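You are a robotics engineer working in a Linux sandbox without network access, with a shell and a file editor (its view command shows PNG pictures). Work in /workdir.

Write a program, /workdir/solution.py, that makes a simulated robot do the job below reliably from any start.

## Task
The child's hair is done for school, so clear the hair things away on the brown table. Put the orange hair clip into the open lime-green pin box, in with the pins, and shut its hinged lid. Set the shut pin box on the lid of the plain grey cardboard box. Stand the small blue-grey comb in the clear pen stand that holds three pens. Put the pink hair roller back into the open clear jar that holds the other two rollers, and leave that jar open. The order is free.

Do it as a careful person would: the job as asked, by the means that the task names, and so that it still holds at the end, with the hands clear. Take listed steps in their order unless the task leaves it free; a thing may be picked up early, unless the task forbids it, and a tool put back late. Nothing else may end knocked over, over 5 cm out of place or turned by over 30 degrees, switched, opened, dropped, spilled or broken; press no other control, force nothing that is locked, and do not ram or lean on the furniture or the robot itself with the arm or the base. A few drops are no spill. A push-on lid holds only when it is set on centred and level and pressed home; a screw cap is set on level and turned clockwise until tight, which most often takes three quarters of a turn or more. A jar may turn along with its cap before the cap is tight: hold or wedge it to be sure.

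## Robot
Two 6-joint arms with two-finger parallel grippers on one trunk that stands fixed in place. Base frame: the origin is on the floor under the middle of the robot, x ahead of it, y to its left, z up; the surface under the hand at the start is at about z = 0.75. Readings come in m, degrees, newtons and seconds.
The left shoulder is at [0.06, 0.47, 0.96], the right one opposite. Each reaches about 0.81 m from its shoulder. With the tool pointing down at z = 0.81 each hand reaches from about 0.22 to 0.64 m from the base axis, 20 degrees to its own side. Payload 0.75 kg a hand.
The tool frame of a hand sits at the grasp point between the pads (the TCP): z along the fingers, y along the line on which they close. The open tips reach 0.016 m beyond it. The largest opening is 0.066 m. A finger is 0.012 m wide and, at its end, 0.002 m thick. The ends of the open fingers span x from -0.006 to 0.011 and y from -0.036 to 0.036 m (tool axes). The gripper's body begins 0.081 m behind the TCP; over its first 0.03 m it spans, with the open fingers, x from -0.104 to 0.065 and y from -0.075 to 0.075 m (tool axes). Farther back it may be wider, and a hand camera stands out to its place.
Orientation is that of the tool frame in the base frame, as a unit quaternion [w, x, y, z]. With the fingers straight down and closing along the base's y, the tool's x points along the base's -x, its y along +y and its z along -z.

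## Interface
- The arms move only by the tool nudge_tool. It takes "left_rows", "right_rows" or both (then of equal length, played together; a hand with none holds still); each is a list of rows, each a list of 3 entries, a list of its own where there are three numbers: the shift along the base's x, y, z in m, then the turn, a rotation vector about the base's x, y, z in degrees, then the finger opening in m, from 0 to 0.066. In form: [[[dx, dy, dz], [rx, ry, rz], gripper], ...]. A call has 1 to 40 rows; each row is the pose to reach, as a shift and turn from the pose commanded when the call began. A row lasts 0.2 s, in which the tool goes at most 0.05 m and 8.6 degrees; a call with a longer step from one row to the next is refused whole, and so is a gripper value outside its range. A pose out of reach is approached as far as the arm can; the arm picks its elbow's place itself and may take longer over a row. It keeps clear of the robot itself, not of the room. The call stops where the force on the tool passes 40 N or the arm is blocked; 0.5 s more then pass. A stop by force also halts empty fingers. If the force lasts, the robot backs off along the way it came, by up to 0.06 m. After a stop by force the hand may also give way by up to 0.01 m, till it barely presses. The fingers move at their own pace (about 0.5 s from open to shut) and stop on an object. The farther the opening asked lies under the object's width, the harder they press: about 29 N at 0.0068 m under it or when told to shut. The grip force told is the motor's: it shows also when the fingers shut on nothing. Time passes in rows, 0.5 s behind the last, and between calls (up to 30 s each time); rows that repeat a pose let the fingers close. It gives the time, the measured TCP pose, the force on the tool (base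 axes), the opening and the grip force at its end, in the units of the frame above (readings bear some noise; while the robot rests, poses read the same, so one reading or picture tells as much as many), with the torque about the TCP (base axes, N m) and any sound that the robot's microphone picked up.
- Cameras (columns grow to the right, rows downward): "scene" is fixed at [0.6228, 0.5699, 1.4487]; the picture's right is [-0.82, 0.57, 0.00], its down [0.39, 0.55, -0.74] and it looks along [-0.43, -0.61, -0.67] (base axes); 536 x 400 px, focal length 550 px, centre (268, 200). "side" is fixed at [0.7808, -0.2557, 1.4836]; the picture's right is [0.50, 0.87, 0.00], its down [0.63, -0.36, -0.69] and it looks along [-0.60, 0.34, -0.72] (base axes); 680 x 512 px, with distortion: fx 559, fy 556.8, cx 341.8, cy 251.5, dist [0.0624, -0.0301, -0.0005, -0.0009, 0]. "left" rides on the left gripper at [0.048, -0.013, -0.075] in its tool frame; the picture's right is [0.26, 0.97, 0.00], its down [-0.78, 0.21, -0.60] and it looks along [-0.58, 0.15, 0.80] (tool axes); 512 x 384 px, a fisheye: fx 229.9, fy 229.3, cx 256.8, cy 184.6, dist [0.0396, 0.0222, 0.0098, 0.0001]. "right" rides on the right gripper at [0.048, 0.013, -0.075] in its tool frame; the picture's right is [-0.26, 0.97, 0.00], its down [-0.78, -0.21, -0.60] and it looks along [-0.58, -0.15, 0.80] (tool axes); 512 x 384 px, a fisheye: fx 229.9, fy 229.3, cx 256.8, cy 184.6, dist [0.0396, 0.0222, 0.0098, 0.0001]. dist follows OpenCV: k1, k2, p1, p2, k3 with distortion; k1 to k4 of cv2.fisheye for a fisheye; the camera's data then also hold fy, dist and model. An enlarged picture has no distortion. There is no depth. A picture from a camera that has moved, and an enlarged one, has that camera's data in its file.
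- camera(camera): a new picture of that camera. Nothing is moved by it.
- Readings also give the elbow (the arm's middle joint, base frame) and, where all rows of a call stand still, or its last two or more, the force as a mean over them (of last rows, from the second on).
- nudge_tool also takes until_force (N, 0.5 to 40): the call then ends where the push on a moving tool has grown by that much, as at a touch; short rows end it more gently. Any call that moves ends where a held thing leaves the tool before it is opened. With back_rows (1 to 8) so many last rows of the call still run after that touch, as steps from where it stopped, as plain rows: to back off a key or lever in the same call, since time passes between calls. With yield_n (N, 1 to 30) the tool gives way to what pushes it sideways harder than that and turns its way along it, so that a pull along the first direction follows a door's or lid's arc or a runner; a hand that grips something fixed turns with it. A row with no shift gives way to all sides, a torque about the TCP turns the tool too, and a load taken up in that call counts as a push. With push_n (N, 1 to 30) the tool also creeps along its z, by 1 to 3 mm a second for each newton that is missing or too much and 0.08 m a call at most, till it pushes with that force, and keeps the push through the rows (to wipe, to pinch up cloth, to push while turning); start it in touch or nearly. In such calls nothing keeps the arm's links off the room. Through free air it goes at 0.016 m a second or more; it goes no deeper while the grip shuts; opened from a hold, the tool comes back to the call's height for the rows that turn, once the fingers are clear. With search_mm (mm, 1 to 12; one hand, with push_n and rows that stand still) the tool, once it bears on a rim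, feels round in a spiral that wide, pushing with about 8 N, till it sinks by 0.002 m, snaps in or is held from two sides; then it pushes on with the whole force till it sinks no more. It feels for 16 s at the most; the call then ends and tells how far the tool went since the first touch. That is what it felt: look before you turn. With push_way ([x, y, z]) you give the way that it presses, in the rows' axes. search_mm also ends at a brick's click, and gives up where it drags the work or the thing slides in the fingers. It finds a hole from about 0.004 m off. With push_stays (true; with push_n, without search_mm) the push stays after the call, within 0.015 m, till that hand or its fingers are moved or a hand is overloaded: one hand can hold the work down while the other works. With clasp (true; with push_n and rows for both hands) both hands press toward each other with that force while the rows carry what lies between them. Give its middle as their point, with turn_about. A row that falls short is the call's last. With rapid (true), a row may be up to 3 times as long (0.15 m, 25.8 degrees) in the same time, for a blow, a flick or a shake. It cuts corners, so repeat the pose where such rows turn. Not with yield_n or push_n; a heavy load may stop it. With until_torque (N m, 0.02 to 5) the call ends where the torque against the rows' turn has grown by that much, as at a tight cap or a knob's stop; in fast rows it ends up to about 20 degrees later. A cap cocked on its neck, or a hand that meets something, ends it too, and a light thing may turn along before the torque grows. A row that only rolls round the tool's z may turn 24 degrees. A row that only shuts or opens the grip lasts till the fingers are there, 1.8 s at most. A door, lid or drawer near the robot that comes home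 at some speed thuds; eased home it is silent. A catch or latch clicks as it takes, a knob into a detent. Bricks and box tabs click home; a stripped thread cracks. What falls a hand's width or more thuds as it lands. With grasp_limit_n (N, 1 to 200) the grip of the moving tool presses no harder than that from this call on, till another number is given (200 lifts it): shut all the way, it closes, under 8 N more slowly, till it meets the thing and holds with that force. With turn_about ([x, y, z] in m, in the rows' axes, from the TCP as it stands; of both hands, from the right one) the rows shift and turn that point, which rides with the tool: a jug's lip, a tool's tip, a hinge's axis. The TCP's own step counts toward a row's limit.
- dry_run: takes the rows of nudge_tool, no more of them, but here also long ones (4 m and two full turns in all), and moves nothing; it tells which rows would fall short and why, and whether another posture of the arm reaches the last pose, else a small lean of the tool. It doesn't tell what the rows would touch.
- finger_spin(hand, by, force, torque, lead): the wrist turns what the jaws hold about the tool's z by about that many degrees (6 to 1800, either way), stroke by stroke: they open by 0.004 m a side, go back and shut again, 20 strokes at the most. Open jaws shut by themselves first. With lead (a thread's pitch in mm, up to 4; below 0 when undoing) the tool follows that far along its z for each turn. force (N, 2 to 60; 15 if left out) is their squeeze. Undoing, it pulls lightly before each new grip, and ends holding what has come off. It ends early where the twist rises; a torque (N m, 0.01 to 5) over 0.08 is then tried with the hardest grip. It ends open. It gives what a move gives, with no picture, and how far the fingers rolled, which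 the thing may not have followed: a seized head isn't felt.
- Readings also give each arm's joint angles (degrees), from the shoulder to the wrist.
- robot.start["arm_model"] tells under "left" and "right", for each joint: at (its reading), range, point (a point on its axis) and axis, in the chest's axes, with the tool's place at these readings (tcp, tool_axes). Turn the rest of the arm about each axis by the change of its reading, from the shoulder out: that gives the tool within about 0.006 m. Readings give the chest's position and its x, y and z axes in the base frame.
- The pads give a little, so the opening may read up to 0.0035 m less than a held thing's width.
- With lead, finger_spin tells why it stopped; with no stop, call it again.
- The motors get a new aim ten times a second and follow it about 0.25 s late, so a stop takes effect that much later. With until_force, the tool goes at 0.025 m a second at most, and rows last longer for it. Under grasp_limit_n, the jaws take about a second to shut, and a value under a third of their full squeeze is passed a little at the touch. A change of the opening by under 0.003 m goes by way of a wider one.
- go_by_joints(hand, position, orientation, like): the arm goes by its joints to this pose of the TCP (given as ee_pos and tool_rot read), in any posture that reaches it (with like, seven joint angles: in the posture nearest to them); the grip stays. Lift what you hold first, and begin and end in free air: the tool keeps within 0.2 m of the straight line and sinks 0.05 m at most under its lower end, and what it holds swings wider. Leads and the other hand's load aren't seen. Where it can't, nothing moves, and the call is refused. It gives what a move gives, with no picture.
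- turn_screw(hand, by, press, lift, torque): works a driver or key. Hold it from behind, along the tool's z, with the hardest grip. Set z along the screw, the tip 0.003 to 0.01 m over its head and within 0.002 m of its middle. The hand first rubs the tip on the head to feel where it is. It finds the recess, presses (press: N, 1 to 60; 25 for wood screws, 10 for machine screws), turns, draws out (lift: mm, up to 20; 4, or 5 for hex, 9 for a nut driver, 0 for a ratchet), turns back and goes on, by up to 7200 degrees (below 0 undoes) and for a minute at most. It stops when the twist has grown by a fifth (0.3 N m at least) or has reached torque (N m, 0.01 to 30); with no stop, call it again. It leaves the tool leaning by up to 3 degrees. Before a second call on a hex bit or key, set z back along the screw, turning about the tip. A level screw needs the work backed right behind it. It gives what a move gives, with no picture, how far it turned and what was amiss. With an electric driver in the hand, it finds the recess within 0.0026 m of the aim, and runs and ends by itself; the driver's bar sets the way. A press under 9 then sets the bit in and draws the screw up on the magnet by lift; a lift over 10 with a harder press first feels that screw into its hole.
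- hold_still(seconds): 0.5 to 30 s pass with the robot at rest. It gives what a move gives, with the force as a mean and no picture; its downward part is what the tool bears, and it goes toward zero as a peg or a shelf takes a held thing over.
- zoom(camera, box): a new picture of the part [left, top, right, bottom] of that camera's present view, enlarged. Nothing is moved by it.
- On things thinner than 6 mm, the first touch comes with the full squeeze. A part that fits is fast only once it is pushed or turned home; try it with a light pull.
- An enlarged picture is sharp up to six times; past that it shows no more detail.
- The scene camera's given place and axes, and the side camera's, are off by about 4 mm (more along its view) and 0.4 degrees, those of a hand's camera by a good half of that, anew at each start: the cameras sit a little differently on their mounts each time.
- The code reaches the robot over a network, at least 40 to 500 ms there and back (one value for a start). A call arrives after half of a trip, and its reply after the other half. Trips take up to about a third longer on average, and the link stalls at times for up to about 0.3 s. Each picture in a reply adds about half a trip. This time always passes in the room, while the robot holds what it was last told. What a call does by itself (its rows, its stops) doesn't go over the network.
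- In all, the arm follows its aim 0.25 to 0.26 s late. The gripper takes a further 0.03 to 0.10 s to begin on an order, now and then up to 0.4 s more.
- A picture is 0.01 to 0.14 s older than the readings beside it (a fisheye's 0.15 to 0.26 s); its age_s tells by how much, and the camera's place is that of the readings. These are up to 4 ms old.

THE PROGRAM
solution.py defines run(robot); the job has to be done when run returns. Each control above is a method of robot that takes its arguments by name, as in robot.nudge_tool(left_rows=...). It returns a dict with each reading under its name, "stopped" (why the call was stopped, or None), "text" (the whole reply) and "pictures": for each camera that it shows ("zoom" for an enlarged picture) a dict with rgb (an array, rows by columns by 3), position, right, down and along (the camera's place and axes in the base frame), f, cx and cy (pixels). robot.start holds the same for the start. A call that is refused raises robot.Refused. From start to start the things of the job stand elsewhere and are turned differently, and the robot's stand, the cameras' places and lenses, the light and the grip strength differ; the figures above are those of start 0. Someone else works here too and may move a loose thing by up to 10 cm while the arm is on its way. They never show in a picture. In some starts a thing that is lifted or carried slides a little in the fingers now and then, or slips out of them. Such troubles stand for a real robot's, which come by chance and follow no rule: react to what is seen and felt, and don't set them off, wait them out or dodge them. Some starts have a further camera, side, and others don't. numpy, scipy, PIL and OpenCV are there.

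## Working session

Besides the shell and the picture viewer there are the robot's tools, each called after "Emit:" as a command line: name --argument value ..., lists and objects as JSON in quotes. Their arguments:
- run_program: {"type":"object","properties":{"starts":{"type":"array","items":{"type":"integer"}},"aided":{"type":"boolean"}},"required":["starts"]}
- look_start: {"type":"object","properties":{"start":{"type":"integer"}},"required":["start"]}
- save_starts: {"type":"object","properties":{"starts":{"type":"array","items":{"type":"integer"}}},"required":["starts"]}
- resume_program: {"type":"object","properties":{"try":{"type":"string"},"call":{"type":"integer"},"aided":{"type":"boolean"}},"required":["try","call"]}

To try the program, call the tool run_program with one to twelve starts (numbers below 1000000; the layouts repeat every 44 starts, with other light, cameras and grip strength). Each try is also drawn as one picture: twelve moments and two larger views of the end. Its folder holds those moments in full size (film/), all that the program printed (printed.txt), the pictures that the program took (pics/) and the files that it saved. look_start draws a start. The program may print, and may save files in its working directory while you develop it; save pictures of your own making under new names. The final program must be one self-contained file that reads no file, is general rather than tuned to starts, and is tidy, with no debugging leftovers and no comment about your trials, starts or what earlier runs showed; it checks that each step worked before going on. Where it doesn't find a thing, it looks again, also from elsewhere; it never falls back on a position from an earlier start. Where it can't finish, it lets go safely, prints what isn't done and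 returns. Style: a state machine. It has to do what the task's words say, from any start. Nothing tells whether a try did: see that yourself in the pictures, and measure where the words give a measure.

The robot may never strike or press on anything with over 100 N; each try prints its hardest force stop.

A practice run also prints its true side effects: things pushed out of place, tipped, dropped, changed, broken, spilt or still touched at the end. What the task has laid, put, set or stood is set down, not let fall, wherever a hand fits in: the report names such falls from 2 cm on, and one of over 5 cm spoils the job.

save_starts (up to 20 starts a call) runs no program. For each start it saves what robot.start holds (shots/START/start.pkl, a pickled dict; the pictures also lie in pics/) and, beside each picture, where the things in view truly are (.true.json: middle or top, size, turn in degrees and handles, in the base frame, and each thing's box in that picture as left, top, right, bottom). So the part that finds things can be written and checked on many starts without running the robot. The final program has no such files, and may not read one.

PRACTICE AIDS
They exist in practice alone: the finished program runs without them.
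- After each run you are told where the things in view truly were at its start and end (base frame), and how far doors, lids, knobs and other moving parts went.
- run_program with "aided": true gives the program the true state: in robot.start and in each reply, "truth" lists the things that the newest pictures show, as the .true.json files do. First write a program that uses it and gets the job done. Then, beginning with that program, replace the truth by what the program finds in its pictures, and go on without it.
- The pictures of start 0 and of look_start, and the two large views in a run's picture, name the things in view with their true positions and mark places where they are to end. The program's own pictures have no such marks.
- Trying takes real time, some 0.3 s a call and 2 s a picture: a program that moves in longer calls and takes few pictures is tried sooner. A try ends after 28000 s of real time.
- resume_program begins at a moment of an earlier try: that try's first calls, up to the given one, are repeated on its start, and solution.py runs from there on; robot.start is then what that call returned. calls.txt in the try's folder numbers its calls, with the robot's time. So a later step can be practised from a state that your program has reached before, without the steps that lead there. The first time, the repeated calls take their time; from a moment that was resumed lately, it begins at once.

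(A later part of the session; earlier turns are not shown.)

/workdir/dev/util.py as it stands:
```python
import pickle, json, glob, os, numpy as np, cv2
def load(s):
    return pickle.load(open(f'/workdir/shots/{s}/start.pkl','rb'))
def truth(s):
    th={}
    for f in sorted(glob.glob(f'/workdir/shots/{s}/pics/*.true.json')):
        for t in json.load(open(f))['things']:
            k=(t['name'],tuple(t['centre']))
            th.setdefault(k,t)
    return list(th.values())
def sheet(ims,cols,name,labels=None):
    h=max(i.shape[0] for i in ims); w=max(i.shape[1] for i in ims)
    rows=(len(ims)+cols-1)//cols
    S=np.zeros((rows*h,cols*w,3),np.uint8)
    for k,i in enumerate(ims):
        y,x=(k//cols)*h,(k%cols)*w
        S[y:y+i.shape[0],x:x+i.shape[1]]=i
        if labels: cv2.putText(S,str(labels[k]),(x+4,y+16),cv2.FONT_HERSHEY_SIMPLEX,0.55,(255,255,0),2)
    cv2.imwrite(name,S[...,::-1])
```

Emit:
run_program --starts '[2]' --aided true

```text
start 2: the program ran to its end; ended at 1 s after 10 calls; force stops 0; side effects: none; picture: runs/005_start2/film.png
truly, at the start (base frame, m): orange hair clip middle [0.469, -0.21, 0.751], turned 107.0 degrees; pin box middle [0.447, -0.046, 0.76], turned 98.0 degrees; pin box lid middle [0.407, -0.051, 0.799], turned to 101.1 degrees (shut 0.0, open 115.0); gift box lid middle [0.59, 0.09, 0.811], turned -90.0 degrees; fine comb middle [0.301, 0.25, 0.751], turned -90.0 degrees; pen stand middle [0.47, 0.28, 0.788], turned -90.0 degrees; hair roller middle [0.37, -0.007, 0.78], turned 98.0 degrees; roller jar middle [0.45, 0.15, 0.794], turned -90.0 degrees; pen middle [0.463, 0.253, 0.811], turned -91.0 degrees; hair roller middle [0.443, 0.163, 0.784], turned -145.0 degrees; pen middle [0.463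, 0.286, 0.812], turned -87.0 degrees; hair roller middle [0.466, 0.15, 0.784], turned -145.0 degrees; pen middle [0.48, 0.292, 0.808], turned -89.0 degrees; hair pin middle [0.433, -0.048, 0.755], turned 103.0 degrees; hair pin middle [0.447, -0.046, 0.755], turned 98.0 degrees; hair pin middle [0.461, -0.044, 0.755], turned 93.0 degrees
truly, at the end (base frame, m): orange hair clip middle [0.469, -0.21, 0.751], turned 107.0 degrees; pin box middle [0.447, -0.046, 0.76], turned 98.0 degrees; pin box lid middle [0.407, -0.051, 0.799], turned to 101.1 degrees (shut 0.0, open 115.0); gift box lid middle [0.59, 0.09, 0.811], turned -90.0 degrees; fine comb middle [0.301, 0.25, 0.751], turned -90.0 degrees; pen stand middle [0.47, 0.28, 0.788], turned -90.0 degrees; hair roller middle [0.37, -0.007, 0.78], turned 98.0 degrees; roller jar middle [0.45, 0.15, 0.794], turned -90.0 degrees; pen middle [0.463, 0.253, 0.811], turned -91.0 degrees; hair roller middle [0.443, 0.163, 0.784], turned -145.0 degrees; pen middle [0.463, 0.286, 0.812], turned -87.0 degrees; hair roller middle [0.466, 0.15, 0.784], turned -145.0 degrees; pen middle [0.48, 0.292, 0.808], turned -89.0 degrees; hair pin middle [0.433, -0.048, 0.755], turned 103.0 degrees; hair pin middle [0.447, -0.046, 0.755], turned 98.0 degrees; hair pin middle [0.461, -0.044, 0.755], turned 93.0 degrees
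truly, parts that move: pin box lid turns from 0 (shut) to 115 (open) degrees: 101.1 at the start, 101.1 to 101.1 on the way, 101.1 at the end
orange hair clip [80, 260, 183, 337] {'along': array([-0.7397,  0.047 , -0.6714]), 'f': 2656.1, 'cx': 977.1, 'cy': -311.7, 'rgb': (400, 536, 3)}
pin box [178, 233, 281, 310] {'along': array([-0.7397,  0.047 , -0.6714]), 'f': 2656.1, 'cx': 468.0, 'cy': -171.4, 'rgb': (400, 536, 3)}
fine comb [330, 178, 433, 255] {'along': array([-0.7397,  0.047 , -0.6714]), 'f': 2656.1, 'cx': -321.6, 'cy': 114.3, 'rgb': (400, 536, 3)}
pen stand [374, 231, 477, 308] {'along': array([-0.7397,  0.047 , -0.6714]), 'f': 2656.1, 'cx': -550.2, 'cy': -161.0, 'rgb': (400, 536, 3)}
roller jar [295, 224, 398, 301] {'along': array([-0.7397,  0.047 , -0.6714]), 'f': 2656.1, 'cx': -139.8, 'cy': -124.7, 'rgb': (400, 536, 3)}
orange hair clip [153, 164, 283, 263] {'along': array([-0.1218, -0.7397, -0.6618]), 'f': 3331.4, 'cx': 977.1, 'cy': 453.4, 'rgb': (513, 680, 3)}
pin box [167, 213, 298, 312] {'along': array([-0.1218, -0.7397, -0.6618]), 'f': 3328.6, 'cx': 902.4, 'cy': 199.3, 'rgb': (513, 680, 3)}
fine comb [296, 375, 427, 474] {'along': array([-0.1218, -0.7397, -0.6618]), 'f': 3353.5, 'cx': 237.5, 'cy': -643.2, 'rgb': (513, 680, 3)}
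pen stand [157, 400, 287, 499] {'along': array([-0.1218, -0.7397, -0.6618]), 'f': 3356.3, 'cx': 958.8, 'cy': -771.2, 'rgb': (513, 680, 3)}
roller jar [169, 307, 300, 405] {'along': array([-0.1218, -0.7397, -0.6618]), 'f': 3361.9, 'cx': 897.1, 'cy': -289.2, 'rgb': (513, 680, 3)}
```

```bash
cd /workdir/dev; ls ../runs/005_start2/pics; cat ../runs/005_start2/calls.txt; python3 -c "
from util import *
fs=sorted(glob.glob('../runs/005_start2/pics/*zoom*.png'))
ims=[cv2.resize(cv2.imread(f)[...,::-1],(536,400)) for f in fs]
sheet([ims[i] for i in (0,1,2,5,6,7)],3,'../v/a.png')
ims=[cv2.resize(cv2.imread(f)[...,::-1],(680,512)) for f in fs]
sheet([ims[i] for i in (3,4,8,9)],2,'../v/b.png')
"
```

```text
000_left.json
000_left.png
000_right.json
000_right.png
000_scene.json
000_scene.png
000_side.json
000_side.png
001_zoom.json
001_zoom.png
002_zoom.json
002_zoom.png
003_zoom.json
003_zoom.png
004_zoom.json
004_zoom.png
005_zoom.json
005_zoom.png
006_zoom.json
006_zoom.png
007_zoom.json
007_zoom.png
008_zoom.json
008_zoom.png
009_zoom.json
009_zoom.png
010_zoom.json
010_zoom.png
1 0.1 s zoom
2 0.2 s zoom
3 0.2 s zoom
4 0.3 s zoom
5 0.4 s zoom
6 0.5 s zoom
7 0.6 s zoom
8 0.7 s zoom
9 0.7 s zoom
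10 0.8 s zoom
```

View /workdir/v/a.png

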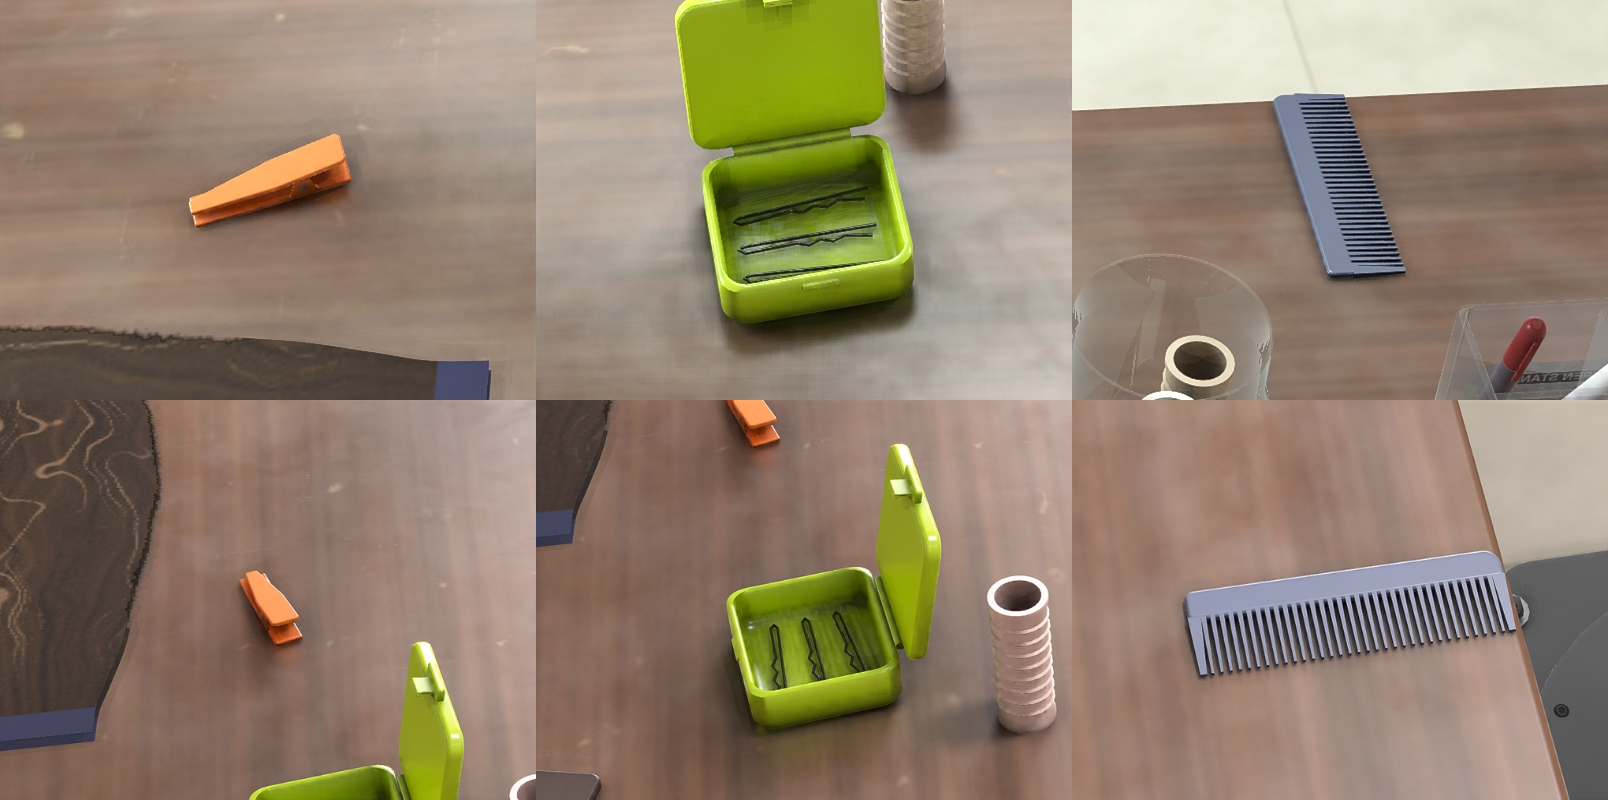

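View /workdir/v/b.png

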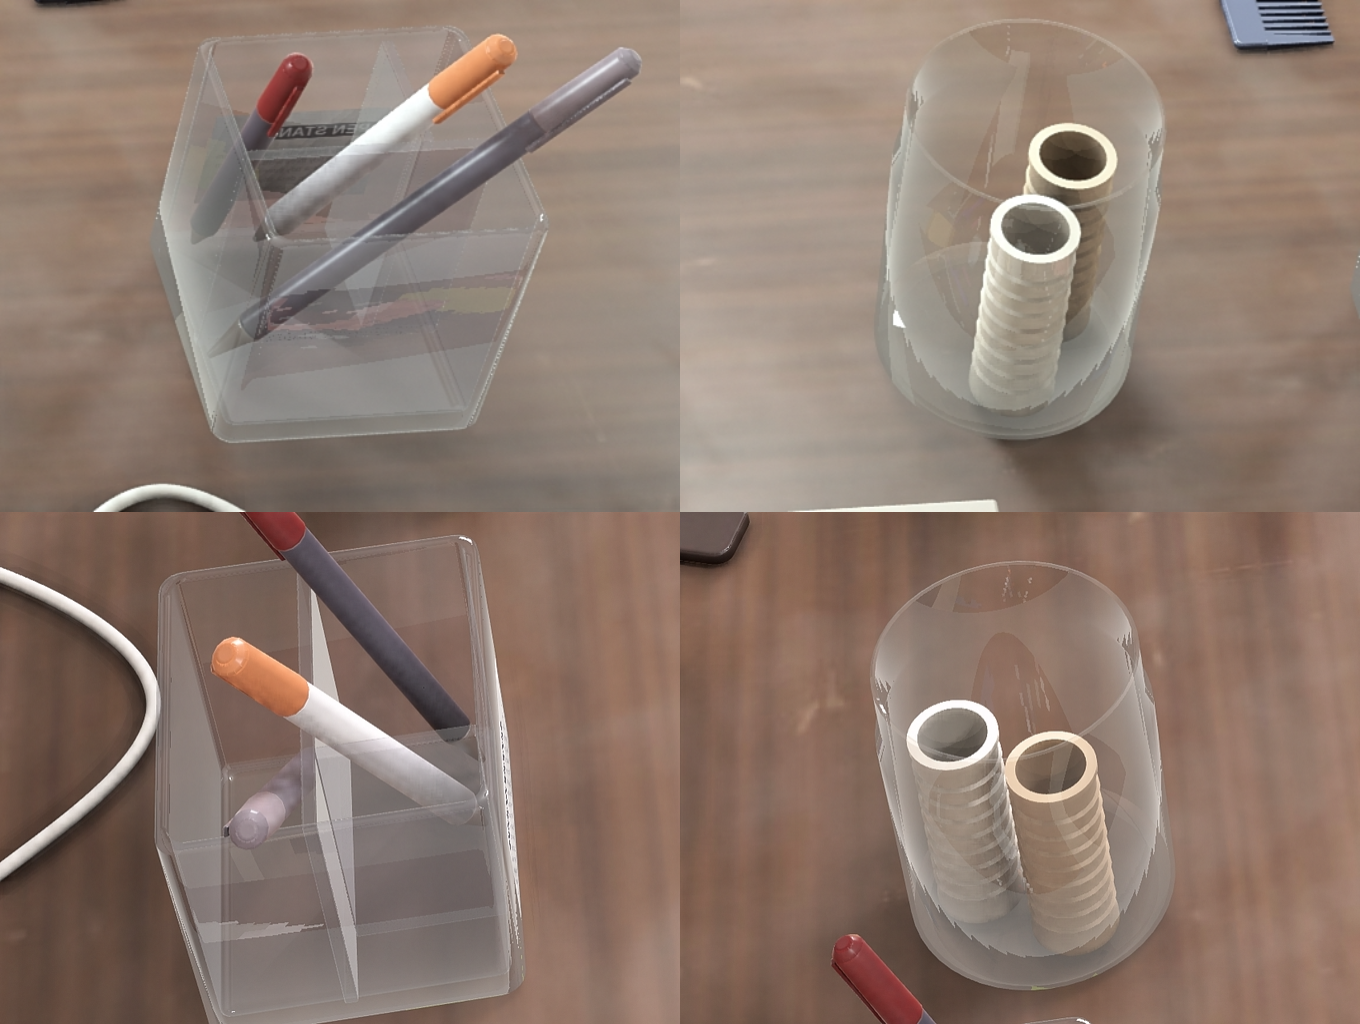

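```bash
cd /workdir; cat > dev/ex.py <<'EOF'
import numpy as np, pickle
from scipy.spatial.transform import Rotation as Rot
DOWN=np.array([[-1.,0,0],[0,1,0],[0,0,-1]])
def qmat(q): return Rot.from_quat([q[1],q[2],q[3],q[0]]).as_matrix()
def ori(yaw,pitch=0,roll=0):
    # pitch>0: fingers point forward (away from camera side)
    return Rot.from_euler('z',yaw,degrees=True).as_matrix()@Rot.from_euler('y',-pitch,degrees=True).as_matrix()@Rot.from_euler('x',roll,degrees=True).as_matrix()@DOWN
class Ex:
    def __init__(s,robot):
        s.r=robot; s.last=dict(robot.start); s.log=[]; s.op={'left':0.066,'right':0.066}
        s.things=robot.start.get('truth')
        s.cmd={h:s.pose(h) for h in('left','right')}
    def T(s,name,i=0):
        return [t for t in s.things if t['name']==name][i]
    def pose(s,h): return np.array(s.last[h+'_ee_pos']),qmat(s.last[h+'_tool_rot'])
    def upd(s,r,tag):
        s.last.update({k:v for k,v in r.items() if k not in('pictures',)})
        s.log.append((tag,{k:v for k,v in s.last.items() if k!='pictures'},r.get('pictures'),{h:(s.cmd[h][0].copy(),s.cmd[h][1].copy()) for h in s.cmd}))
        return r
    def go(s,h,p,R=None,op=None,step=0.03,hold=2,closed=False,**kw):
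        p0,R0=s.pose(h) if closed else s.cmd[h]
        if R is None: R=R0
        if op is not None: s.op[h]=op
        d=np.array(p)-p0; rv=Rot.from_matrix(R@R0.T).as_rotvec(degrees=True)
        n=int(max(1,np.ceil(np.linalg.norm(d)/step),np.ceil(np.linalg.norm(rv)/8)))
        rows=[[list(d*k/n),list(rv*k/n),s.op[h]] for k in range(1,n+1)]
        rows+=[rows[-1]]*hold
        r=s.r.nudge_tool(**{h+'_rows':rows},**kw)
        c=s.cmd[h]; s.cmd[h]=(c[0]+d,Rot.from_rotvec(rv,degrees=True).as_matrix()@c[1])
        s.upd(r,'go')
        q,Q=s.pose(h)
        print(h,'to',np.round(p,3),'err',np.round((q-p)*1000,1),np.round(Rot.from_matrix(Q@R.T).as_rotvec(degrees=True),1),'F',r[h+'_wrist_force'],'J',r[h+'_joint angles'],r['stopped'],list(r.get('pictures',{})))
        return r
    def cam(s,c): return s.upd(s.r.camera(camera=c),'cam '+c)
    def zoom(s,c,box): return s.upd(s.r.zoom(camera=c,box=[int(b) for b in box]),'zoom '+c)
    def save(s): pickle.dump((dict(s.r.start),s.log),open('log.pkl','wb'))
EOF
cat > solution.py <<'EOF'
import sys; sys.path.insert(0,'/workdir/dev')
from ex import *
def run(robot):
    e=Ex(robot)
    S=np.array(e.T('pen stand')['centre']); J=np.array(e.T('roller jar')['centre']); C=np.array(e.T('fine comb')['centre']); B=np.array(e.T('pin box')['centre']); K=np.array(e.T('orange hair clip')['centre'])
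    r=e.go('right',[0.3,-0.35,1.05],ori(0)); print(r['text'])
    for c in ('scene','side'):
        H,W=robot.start['pictures'][c]['rgb'].shape[:2]
    e.go('left',[0.3,0.4,1.05],ori(0))
    for c in ('scene','side'):
        H,W=robot.start['pictures'][c]['rgb'].shape[:2]
        e.cam(c)
        for i in (0,1):
            for j in (0,1):
                e.zoom(c,[i*W/2,j*H/2,(i+1)*W/2,(j+1)*H/2])
    h='left'
    e.go(h,[S[0]+0.0,S[1],0.95],ori(0,-30)); e.cam(h); e.zoom(h,[156,60,356,260])
    e.go(h,[S[0]+0.03,S[1],0.92],ori(0,0)); e.cam(h); e.zoom(h,[156,0,356,200])
    e.go(h,[J[0],J[1],0.92],ori(0,-30)); e.cam(h); e.zoom(h,[156,60,356,260])
    e.go(h,[C[0],C[1],0.95],ori(0,0)); e.cam(h)
    e.go(h,[C[0],C[1],0.85],ori(0,0)); e.cam(h)
    e.go(h,[C[0],C[1],0.80],ori(0,0),op=0.04); e.cam(h)
    e.go(h,[C[0],C[1],0.95],ori(0,0),op=0.0); e.cam(h)
    e.go(h,[0.3,0.4,1.05],ori(0),op=0.066)
    h='right'
    e.go(h,[B[0],B[1],0.95],ori(0,0)); e.cam(h)
    e.go(h,[B[0],B[1],0.87],ori(0,0)); e.cam(h)
    e.go(h,[B[0],B[1],0.87],ori(45,0)); e.cam(h)
    e.go(h,[B[0],B[1],0.87],ori(90,0)); e.cam(h)
    e.go(h,[B[0],B[1],0.87],ori(150,0)); e.cam(h)
    e.go(h,[B[0],B[1],0.87],ori(60,0)); e.cam(h)
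    e.go(h,[B[0],B[1],0.87],ori(-60,0)); e.cam(h)
    e.go(h,[K[0],K[1],0.87],ori(0,0)); e.cam(h)
    e.go(h,[K[0],K[1],0.80],ori(0,0)); e.cam(h)
    e.go(h,[K[0],K[1],0.87],ori(0,30)); e.cam(h)
    e.go(h,[K[0],K[1],0.87],ori(0,-30)); e.cam(h)
    e.go(h,[K[0],K[1],0.87],ori(0,0,20)); e.cam(h)
    e.go(h,[K[0],K[1],0.87],ori(0,0,-20)); e.cam(h)
    e.go(h,[K[0],K[1],0.87],ori(0,0)); e.cam(h)
    e.save()
EOF
```

```text
(no output)
```

Emit:
run_program --starts '[2]' --aided true

```text
start 2: the program ran to its end; ended at 58 s after 58 calls; force stops 0; side effects: none; picture: runs/006_start2/film.png
truly, at the start (base frame, m): orange hair clip middle [0.469, -0.21, 0.751], turned 107.0 degrees; pin box middle [0.447, -0.046, 0.76], turned 98.0 degrees; pin box lid middle [0.407, -0.051, 0.799], turned to 101.1 degrees (shut 0.0, open 115.0); gift box lid middle [0.59, 0.09, 0.811], turned -90.0 degrees; fine comb middle [0.301, 0.25, 0.751], turned -90.0 degrees; pen stand middle [0.47, 0.28, 0.788], turned -90.0 degrees; hair roller middle [0.37, -0.007, 0.78], turned 98.0 degrees; roller jar middle [0.45, 0.15, 0.794], turned -90.0 degrees; pen middle [0.463, 0.253, 0.811], turned -91.0 degrees; hair roller middle [0.443, 0.163, 0.784], turned -145.0 degrees; pen middle [0.463, 0.286, 0.812], turned -87.0 degrees; hair roller middle [0.466, 0.15, 0.784], turned -145.0 degrees; pen middle [0.48, 0.292, 0.808], turned -89.0 degrees; hair pin middle [0.433, -0.048, 0.755], turned 103.0 degrees; hair pin middle [0.447, -0.046, 0.755], turned 98.0 degrees; hair pin middle [0.461, -0.044, 0.755], turned 93.0 degrees
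truly, at the end (base frame, m): orange hair clip middle [0.469, -0.21, 0.751], turned 107.0 degrees; pin box middle [0.447, -0.046, 0.76], turned 98.0 degrees; pin box lid middle [0.407, -0.051, 0.799], turned to 101.1 degrees (shut 0.0, open 115.0); gift box lid middle [0.59, 0.09, 0.811], turned -90.0 degrees; fine comb middle [0.301, 0.25, 0.751], turned -90.0 degrees; pen stand middle [0.47, 0.28, 0.788], turned -90.0 degrees; hair roller middle [0.37, -0.007, 0.78], turned 98.0 degrees; roller jar middle [0.45, 0.15, 0.794], turned -90.0 degrees; orange hair clip jaw middle [0.468, -0.208, 0.758], turned to -0.0 degrees (shut 0.0, open 26.0); hair piece middle [0.56, -0.275, 0.753], its own corners [[0.541, -0.135, 0.753], [0.521, -0.375, 0.753], [0.593, -0.415, 0.753], [0.579, -0.135, 0.753]], 100% lying open; hair pin middle [0.447, -0.046, 0.755], turned 98.0 degrees; hair pin middle [0.433, -0.048, 0.755], turned 103.0 degrees; hair pin middle [0.461, -0.044, 0.755], turned 93.0 degrees; hair band middle [0.625, -0.153, 0.752]; hairbrush middle [0.648, -0.308, 0.77], turned -90.0 degrees; dressing comb middle [0.62, -0.028, 0.752], turned -20.0 degrees
truly, parts that move: pin box lid turns from 0 (shut) to 115 (open) degrees: 101.1 at the start, 101.1 to 101.1 on the way, 101.1 at the end; orange hair clip jaw turns from 0 (shut) to 26 (open) degrees: -0 at the start, -0 to -0 on the way, -0 at the end
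] F [2.2, -1.4, 6.8] J [42.5, 6.6, 0.0, 123.8, 0.4, 48.7, 42.1] None []
left to [0.301 0.25  0.8  ] err [-2.2 -0.8  7.8] [-0.8 -0.3 -0.1] F [1.0, -2.7, 6.6] J [42.6, 13.8, 0.0, 126.2, 0.5, 39.2, 42.0] None []
left to [0.301 0.25  0.95 ] err [-2.8  4.3 -6.2] [0.8 0.8 0. ] F [0.8, 0.4, -10.5] J [42.2, -1.8, 0.0, 115.1, 0.0, 68.0, 42.1] None []
left to [0.3  0.4  1.05] err [-1.2  0.4 -2.8] [-0.1  1.1 -0.1] F [1.5, -0.7, -9.1] J [15.9, -20.1, 0.0, 113.0, 0.4, 88.2, 15.8] None []
right to [ 0.447 -0.046  0.95 ] err [-0.8 -5.1 -0.4] [ 0.3  0.3 -0.1] F [-7.4, -9.7, -0.9] J [47.2, 52.6, 0.0, 26.8, 0.5, 100.5, 47.3] None []
right to [ 0.447 -0.046  0.87 ] err [ -2.4  -6.4 -14.2] [-0.7  1.3 -0.2] F [12.3, 12.2, -0.6] J [47.2, 52.8, 0.0, 44.6, 0.5, 84.0, 47.3] None []
right to [ 0.447 -0.046  0.87 ] err [-3.7 -4.5 -9.4] [-0.2  1.8 -0.1] F [-14.3, -14.8, -5.0] J [47.2, 52.8, 0.0, 43.7, 1.1, 84.9, 2.1] None []
right to [ 0.447 -0.046  0.87 ] err [-3.  -3.   0.2] [-0.2  1.9 -0.2] F [-17.3, -17.4, -1.0] J [47.2, 53.2, 0.0, 41.0, 1.2, 87.2, -42.8] None []
right to [ 0.447 -0.046  0.87 ] err [-1.2 -4.5 -0.5] [-1.4  1.8 -0.7] F [-1.3, -3.4, 2.8] J [47.2, 54.2, 0.0, 39.2, 0.4, 88.8, -102.2] None []
right to [ 0.447 -0.046  0.87 ] err [ -4.8  -5.  -19.2] [-1.   2.7  0.4] F [9.2, 11.0, -2.9] J [47.2, 54.3, 0.0, 42.6, 1.2, 85.7, -13.4] None []
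right to [ 0.447 -0.046  0.87 ] err [ -3.   -6.6 -16.2] [-1.8  0.8  0.1] F [-8.3, -10.8, -6.0] J [47.6, 53.2, 0.0, 44.2, -0.7, 84.4, 107.6] None []
right to [ 0.469 -0.21   0.87 ] err [ -5.4  -2.4 -11.2] [-0.3  1.7  0. ] F [18.7, 10.9, -2.6] J [32.3, 32.4, 0.0, 81.7, 0.6, 67.6, 32.0] None []
right to [ 0.469 -0.21   0.8  ] err [-2.3 -0.7  6.5] [ 0.8 -0.2  0. ] F [4.0, 3.2, 4.4] J [32.3, 36.5, 0.0, 85.7, 0.7, 57.3, 31.8] None []
right to [ 0.469 -0.21   0.87 ] err [ -3.2  -5.1 -10.9] [-0.8  1.3  0.3] F [13.1, 10.1, -5.0] J [39.6, 21.4, 0.0, 106.2, -33.4, 34.5, 64.0] None []
right to [ 0.469 -0.21   0.87 ] err [-3.2 -2.4  2.1] [0.4 0.3 0. ] F [-27.2, -13.2, -2.1] J [26.8, 51.8, 0.0, 48.7, 14.1, 106.4, 27.5] None []
right to [ 0.469 -0.21   0.87 ] err [ -4.9  -2.1 -11.2] [-0.1  1.9 -0. ] F [17.7, 8.0, -3.5] J [24.8, 27.9, 0.0, 92.3, 23.1, 55.2, 12.6] None []
right to [ 0.469 -0.21   0.87 ] err [-3.4 -3.9  2.4] [0.9 0.2 0.2] F [-16.3, -14.4, -0.9] J [38.4, 38.6, 0.0, 70.1, -14.9, 83.7, 41.4] None []
right to [ 0.469 -0.21   0.87 ] err [ -4.9  -3.  -11.8] [-0.3  1.5  0.1] F [17.0, 12.6, -1.2] J [32.3, 32.3, 0.0, 82.0, 0.6, 67.2, 31.8] None []
```

```bash
cd /workdir/dev; head -34 ../runs/006_start2/printed.txt; python3 -c "
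from util import *
st,log=pickle.load(open('../runs/006_start2/log.pkl','rb'))
P=[(t,list(p.values())[0]) for t,_,p,_ in log if p]
print([t for t,_ in P])
sheet([P[i][1]['rgb'] for i in range(10,22)],4,'../v/a.png',range(10,22))
"
```

```text
right to [ 0.3  -0.35  1.05] err [1.4 0.8 2.1] [0.3 0.7 0. ] F [9.5, 5.5, 5.2] J [26.1, -16.5, 0.0, 109.0, 0.6, 88.0, 26.0] None []
t: 2.8
left_ee_pos: [0.3159, 0.1604, 1.0989]
left_tool_rot: [-0.002, 0.0, 1.0, 0.004]
left_wrist_force: [5.3, -6.2, 4.2]
left_mean force: [4.55, -5.41, 4.83]
left_torque: [0.23, 0.2, -0.01]
left_opening: 0.066
left_grip_force: 0.1
left_joint angles: [50.5, 9.5, 0.0, 70.4, -0.1, 100.7, 50.4]
left_elbow: [0.1268, 0.3858, 1.2439]
right_ee_pos: [0.3014, -0.3492, 1.0521]
right_tool_rot: [-0.006, 0.0, 1.0, 0.003]
right_wrist_force: [9.5, 5.5, 5.2]
right_mean force: [10.49, 6.04, 5.88]
right_torque: [-0.14, 0.04, 0.01]
right_opening: 0.0663
right_grip_force: 0.0
right_joint angles: [26.1, -16.5, 0.0, 109.0, 0.6, 88.0, 26.0]
right_elbow: [0.0378, -0.4817, 1.2658]
right joints allow a turn about the tool's z of: [150.0, -200.0]
chest position: [-0.0002, 0.0, 0.96]
chest axes: [[1.0, 0.0, 0.0], [0.0, 1.0, 0.0], [0.0, 0.0, 1.0]]
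left to [0.3  0.4  1.05] err [1.3 1.  2.1] [-0.1  0.8  0. ] F [12.1, -3.9, 6.5] J [15.7, -19.9, 0.0, 111.9, 0.3, 88.7, 15.7] None []
left to [0.47 0.28 0.95] err [-1.7  2.9  2.5] [-0.2 -0.2  0.5] F [-24.8, 9.3, -4.9] J [20.1, 40.9, 0.0, 53.4, 11.3, 113.6, 22.5] None []
left to [0.5  0.28 0.92] err [ -2.9   2.  -13.8] [0.1 1.8 0.2] F [21.7, -8.5, -0.5] J [23.0, 28.5, 0.0, 78.9, 0.6, 74.4, 23.0] None []
left to [0.45 0.15 0.92] err [-2.   4.1  1.8] [-0.1 -0.3  0.6] F [-19.6, 11.9, -1.8] J [32.8, 55.1, 0.0, 32.6, 17.9, 116.6, 38.0] None []
left to [0.301 0.25  0.95 ] err [-1.4  1.9 -2.8] [0.6 1.  0. ] F [12.6, -9.2, 1.0] J [42.2, -1.7, 0.0, 114.2, 0.3, 68.7, 42.0] None []
left to [0.301 0.25  0.85 ] err [-1.7 -0.6  7.2] [-0.9 -0.6 -0.1] F [2.2, -1.4, 6.8] J [42.5, 6.6, 0.0, 123.8, 0.4, 48.7, 42.1] None []
left to [0.301 0.25  0.8  ] err [-2.2 -0.8  7.8] [-0.8 -0.3 -0.1] F [1.0, -2.7, 6.6] J [42.6, 13.8, 0.0, 126.2, 0.5, 39.2, 42.0] None []
left to [0.301 0.25  0.95 ] err [-2.8  4.3 -6.2] [0.8 0.8 0. ] F [0.8, 0.4, -10.5] J [42.2, -1.8, 0.0, 115.1, 0.0, 68.0, 42.1] None []
left to [0.3  0.4  1.05] err [-1.2  0.4 -2.8] [-0.1  1.1 -0.1] F [1.5, -0.7, -9.1] J [15.9, -20.1, 0.0, 113.0, 0.4, 88.2, 15.8] None []
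right to [ 0.447 -0.046  0.95 ] err [-0.8 -5.1 -0.4] [ 0.3  0.3 -0.1] F [-7.4, -9.7, -0.9] J [47.2, 52.6, 0.0, 26.8, 0.5, 100.5, 47.3] None []
right to [ 0.447 -0.046  0.87 ] err [ -2.4  -6.4 -14.2] [-0.7  1.3 -0.2] F [12.3, 12.2, -0.6] J [47.2, 52.8, 0.0, 44.6, 0.5, 84.0, 47.3] None []
['cam scene', 'zoom scene', 'zoom scene', 'zoom scene', 'zoom scene', 'cam side', 'zoom side', 'zoom side', 'zoom side', 'zoom side', 'cam left', 'zoom left', 'cam left', 'zoom left', 'cam left', 'zoom left', 'cam left', 'cam left', 'cam left', 'cam left', 'cam right', 'cam right', 'cam right', 'cam right', 'cam right', 'cam right', 'cam right', 'cam right', 'cam right', 'cam right', 'cam right', 'cam right', 'cam right', 'cam right']
```

View /workdir/v/a.png

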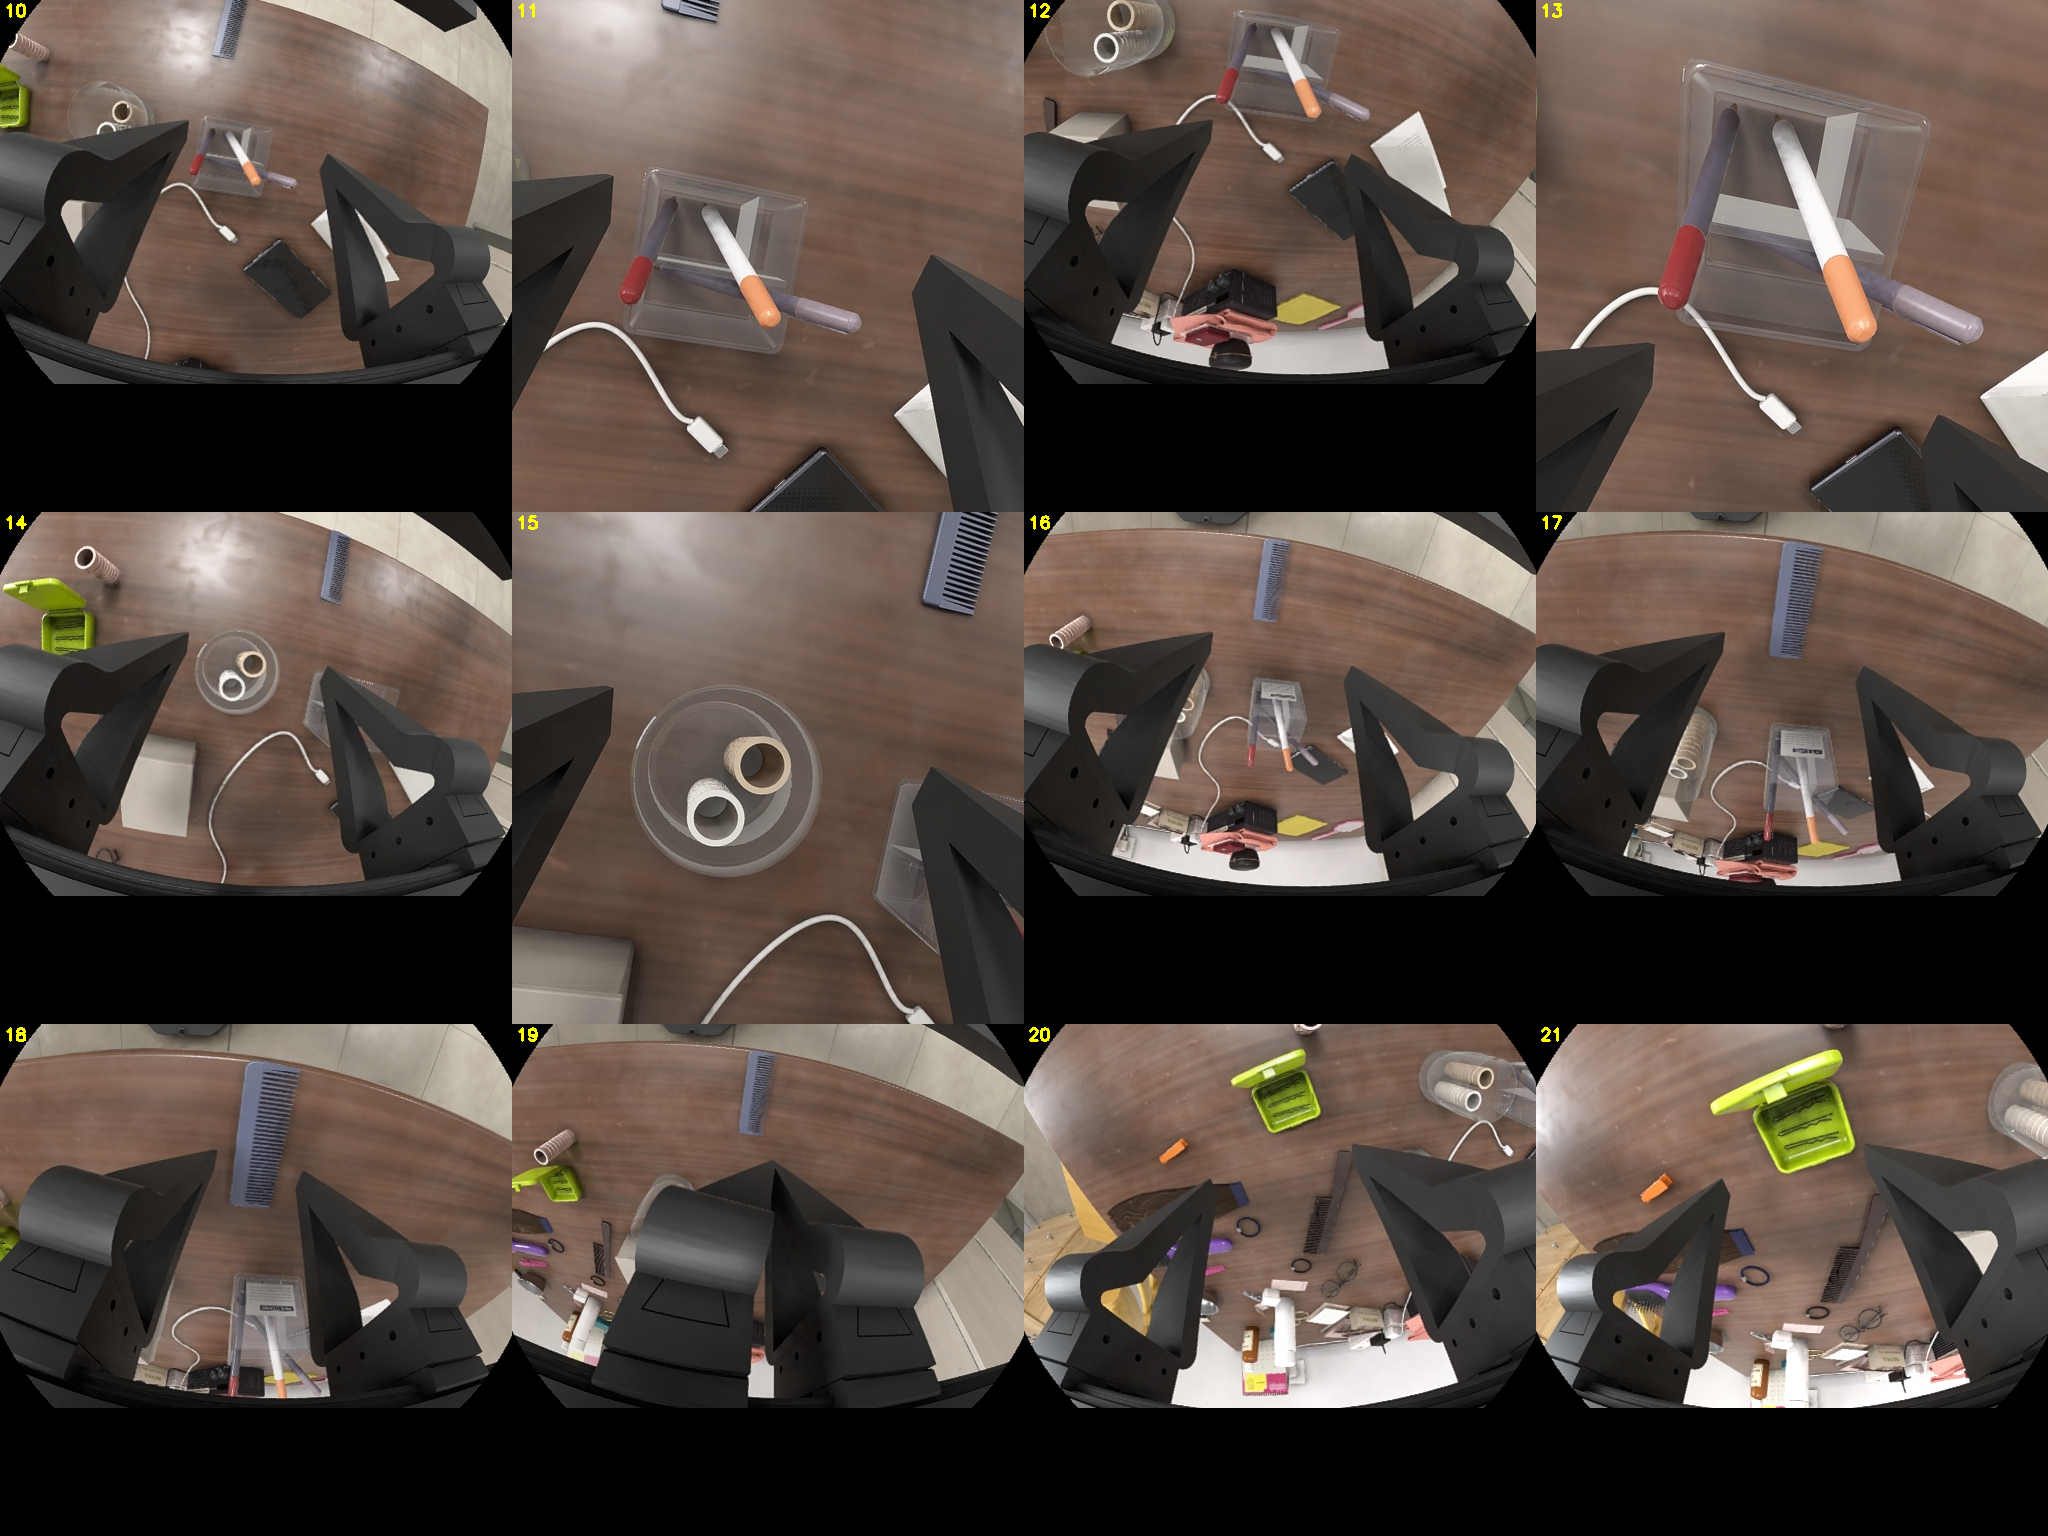

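```bash
cd /workdir/dev; cat > cam.py <<'EOF'
import numpy as np, cv2
from scipy.spatial.transform import Rotation as Rot
class View:
    def __init__(s,p):
        s.rgb=p['rgb']; s.pos=np.array(p['position'],float)
        M=np.array([p['right'],p['down'],p['along']],float).T
        U,_,V=np.linalg.svd(M); s.R=U@V
        s.f=np.array([p['f'],p.get('fy',p['f'])]); s.c=np.array([p['cx'],p['cy']])
        s.model=p.get('model'); s.k=np.array(p.get('dist',[0]*5),float)
    def proj_cam(s,X):
        if s.model=='fisheye':
            r=np.hypot(X[...,0],X[...,1])+1e-12; t=np.arctan2(r,X[...,2]); t2=t*t
            d=t*(1+t2*(s.k[0]+t2*(s.k[1]+t2*(s.k[2]+t2*s.k[3]))))/r
            u=X[...,:2]*d[...,None]
        else:
            u=X[...,:2]/np.maximum(X[...,2:],1e-6)
            if s.model:
                k1,k2,p1,p2,k3=s.k; x,y=u[...,0],u[...,1]; r2=np.minimum(x*x+y*y,1.5); g=1+r2*(k1+r2*(k2+r2*k3))
                u=np.stack([x*g+2*p1*x*y+p2*(r2+2*x*x),y*g+p1*(r2+2*y*y)+2*p2*x*y],-1)
        return u*s.f+s.c-0.5
    def proj(s,P): return s.proj_cam((np.asarray(P,float)-s.pos)@s.R)
    def rays_cam(s,px):
        u=(np.asarray(px,float)+0.5-s.c)/s.f
        if s.model=='fisheye':
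            d=np.linalg.norm(u,axis=-1)+1e-12; t=d.copy()
            for _ in range(12):
                t2=t*t; t=d/(1+t2*(s.k[0]+t2*(s.k[1]+t2*(s.k[2]+t2*s.k[3]))))
            return np.concatenate([u*(np.sin(t)/d)[...,None],np.cos(t)[...,None]],-1)
        v=u.copy()
        if s.model:
            for _ in range(6):
                w=(s.proj_cam(np.concatenate([v,np.ones(v.shape[:-1]+(1,))],-1))+0.5-s.c)/s.f; v=v+u-w
        X=np.concatenate([v,np.ones(v.shape[:-1]+(1,))],-1)
        return X/np.linalg.norm(X,axis=-1,keepdims=True)
    def hit(s,px,z):
        d=s.rays_cam(px)@s.R.T
        return s.pos+d*((z-s.pos[2])/d[...,2:])
    def ortho(s,x0,x1,y0,y1,res,z=0.75,img=None):
        xs=np.arange(x0,x1,res); ys=np.arange(y0,y1,res)
        P=np.stack(list(np.meshgrid(xs,ys,indexing='ij'))+[np.full((len(xs),len(ys)),z)],-1)
        m=s.proj(P).astype(np.float32)
        return cv2.remap(s.rgb if img is None else img,m[...,0],m[...,1],cv2.INTER_LINEAR)
EOF
python3 -c "
from util import *; from cam import *
st,log=pickle.load(open('../runs/006_start2/log.pkl','rb'))
P=[(t,list(p.values())[0]) for t,_,p,_ in log if p]
B=(0.2,0.75,-0.35,0.45,0.001)
def mos(ix):
    o=None
    for i in ix:
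        a=View(P[i][1]).ortho(*B)
        o=a if o is None else np.where(o.sum(-1,keepdims=True)>0,o,a)
    return o
ims=[mos([1,2,3,4]),mos([6,7,8,9]),mos([14]),mos([21])]
def hp(i):
    g=np.log(cv2.cvtColor(i,cv2.COLOR_RGB2GRAY).astype(np.float32)+10)
    g=cv2.GaussianBlur(g,(0,0),1.0)-cv2.GaussianBlur(g,(0,0),6)
    return np.repeat(np.clip(128+g*1500,0,255).astype(np.uint8)[...,None],3,-1)
sheet([hp(i) for i in ims],2,'../v/a.png')
"
```

```text
(no output)
```

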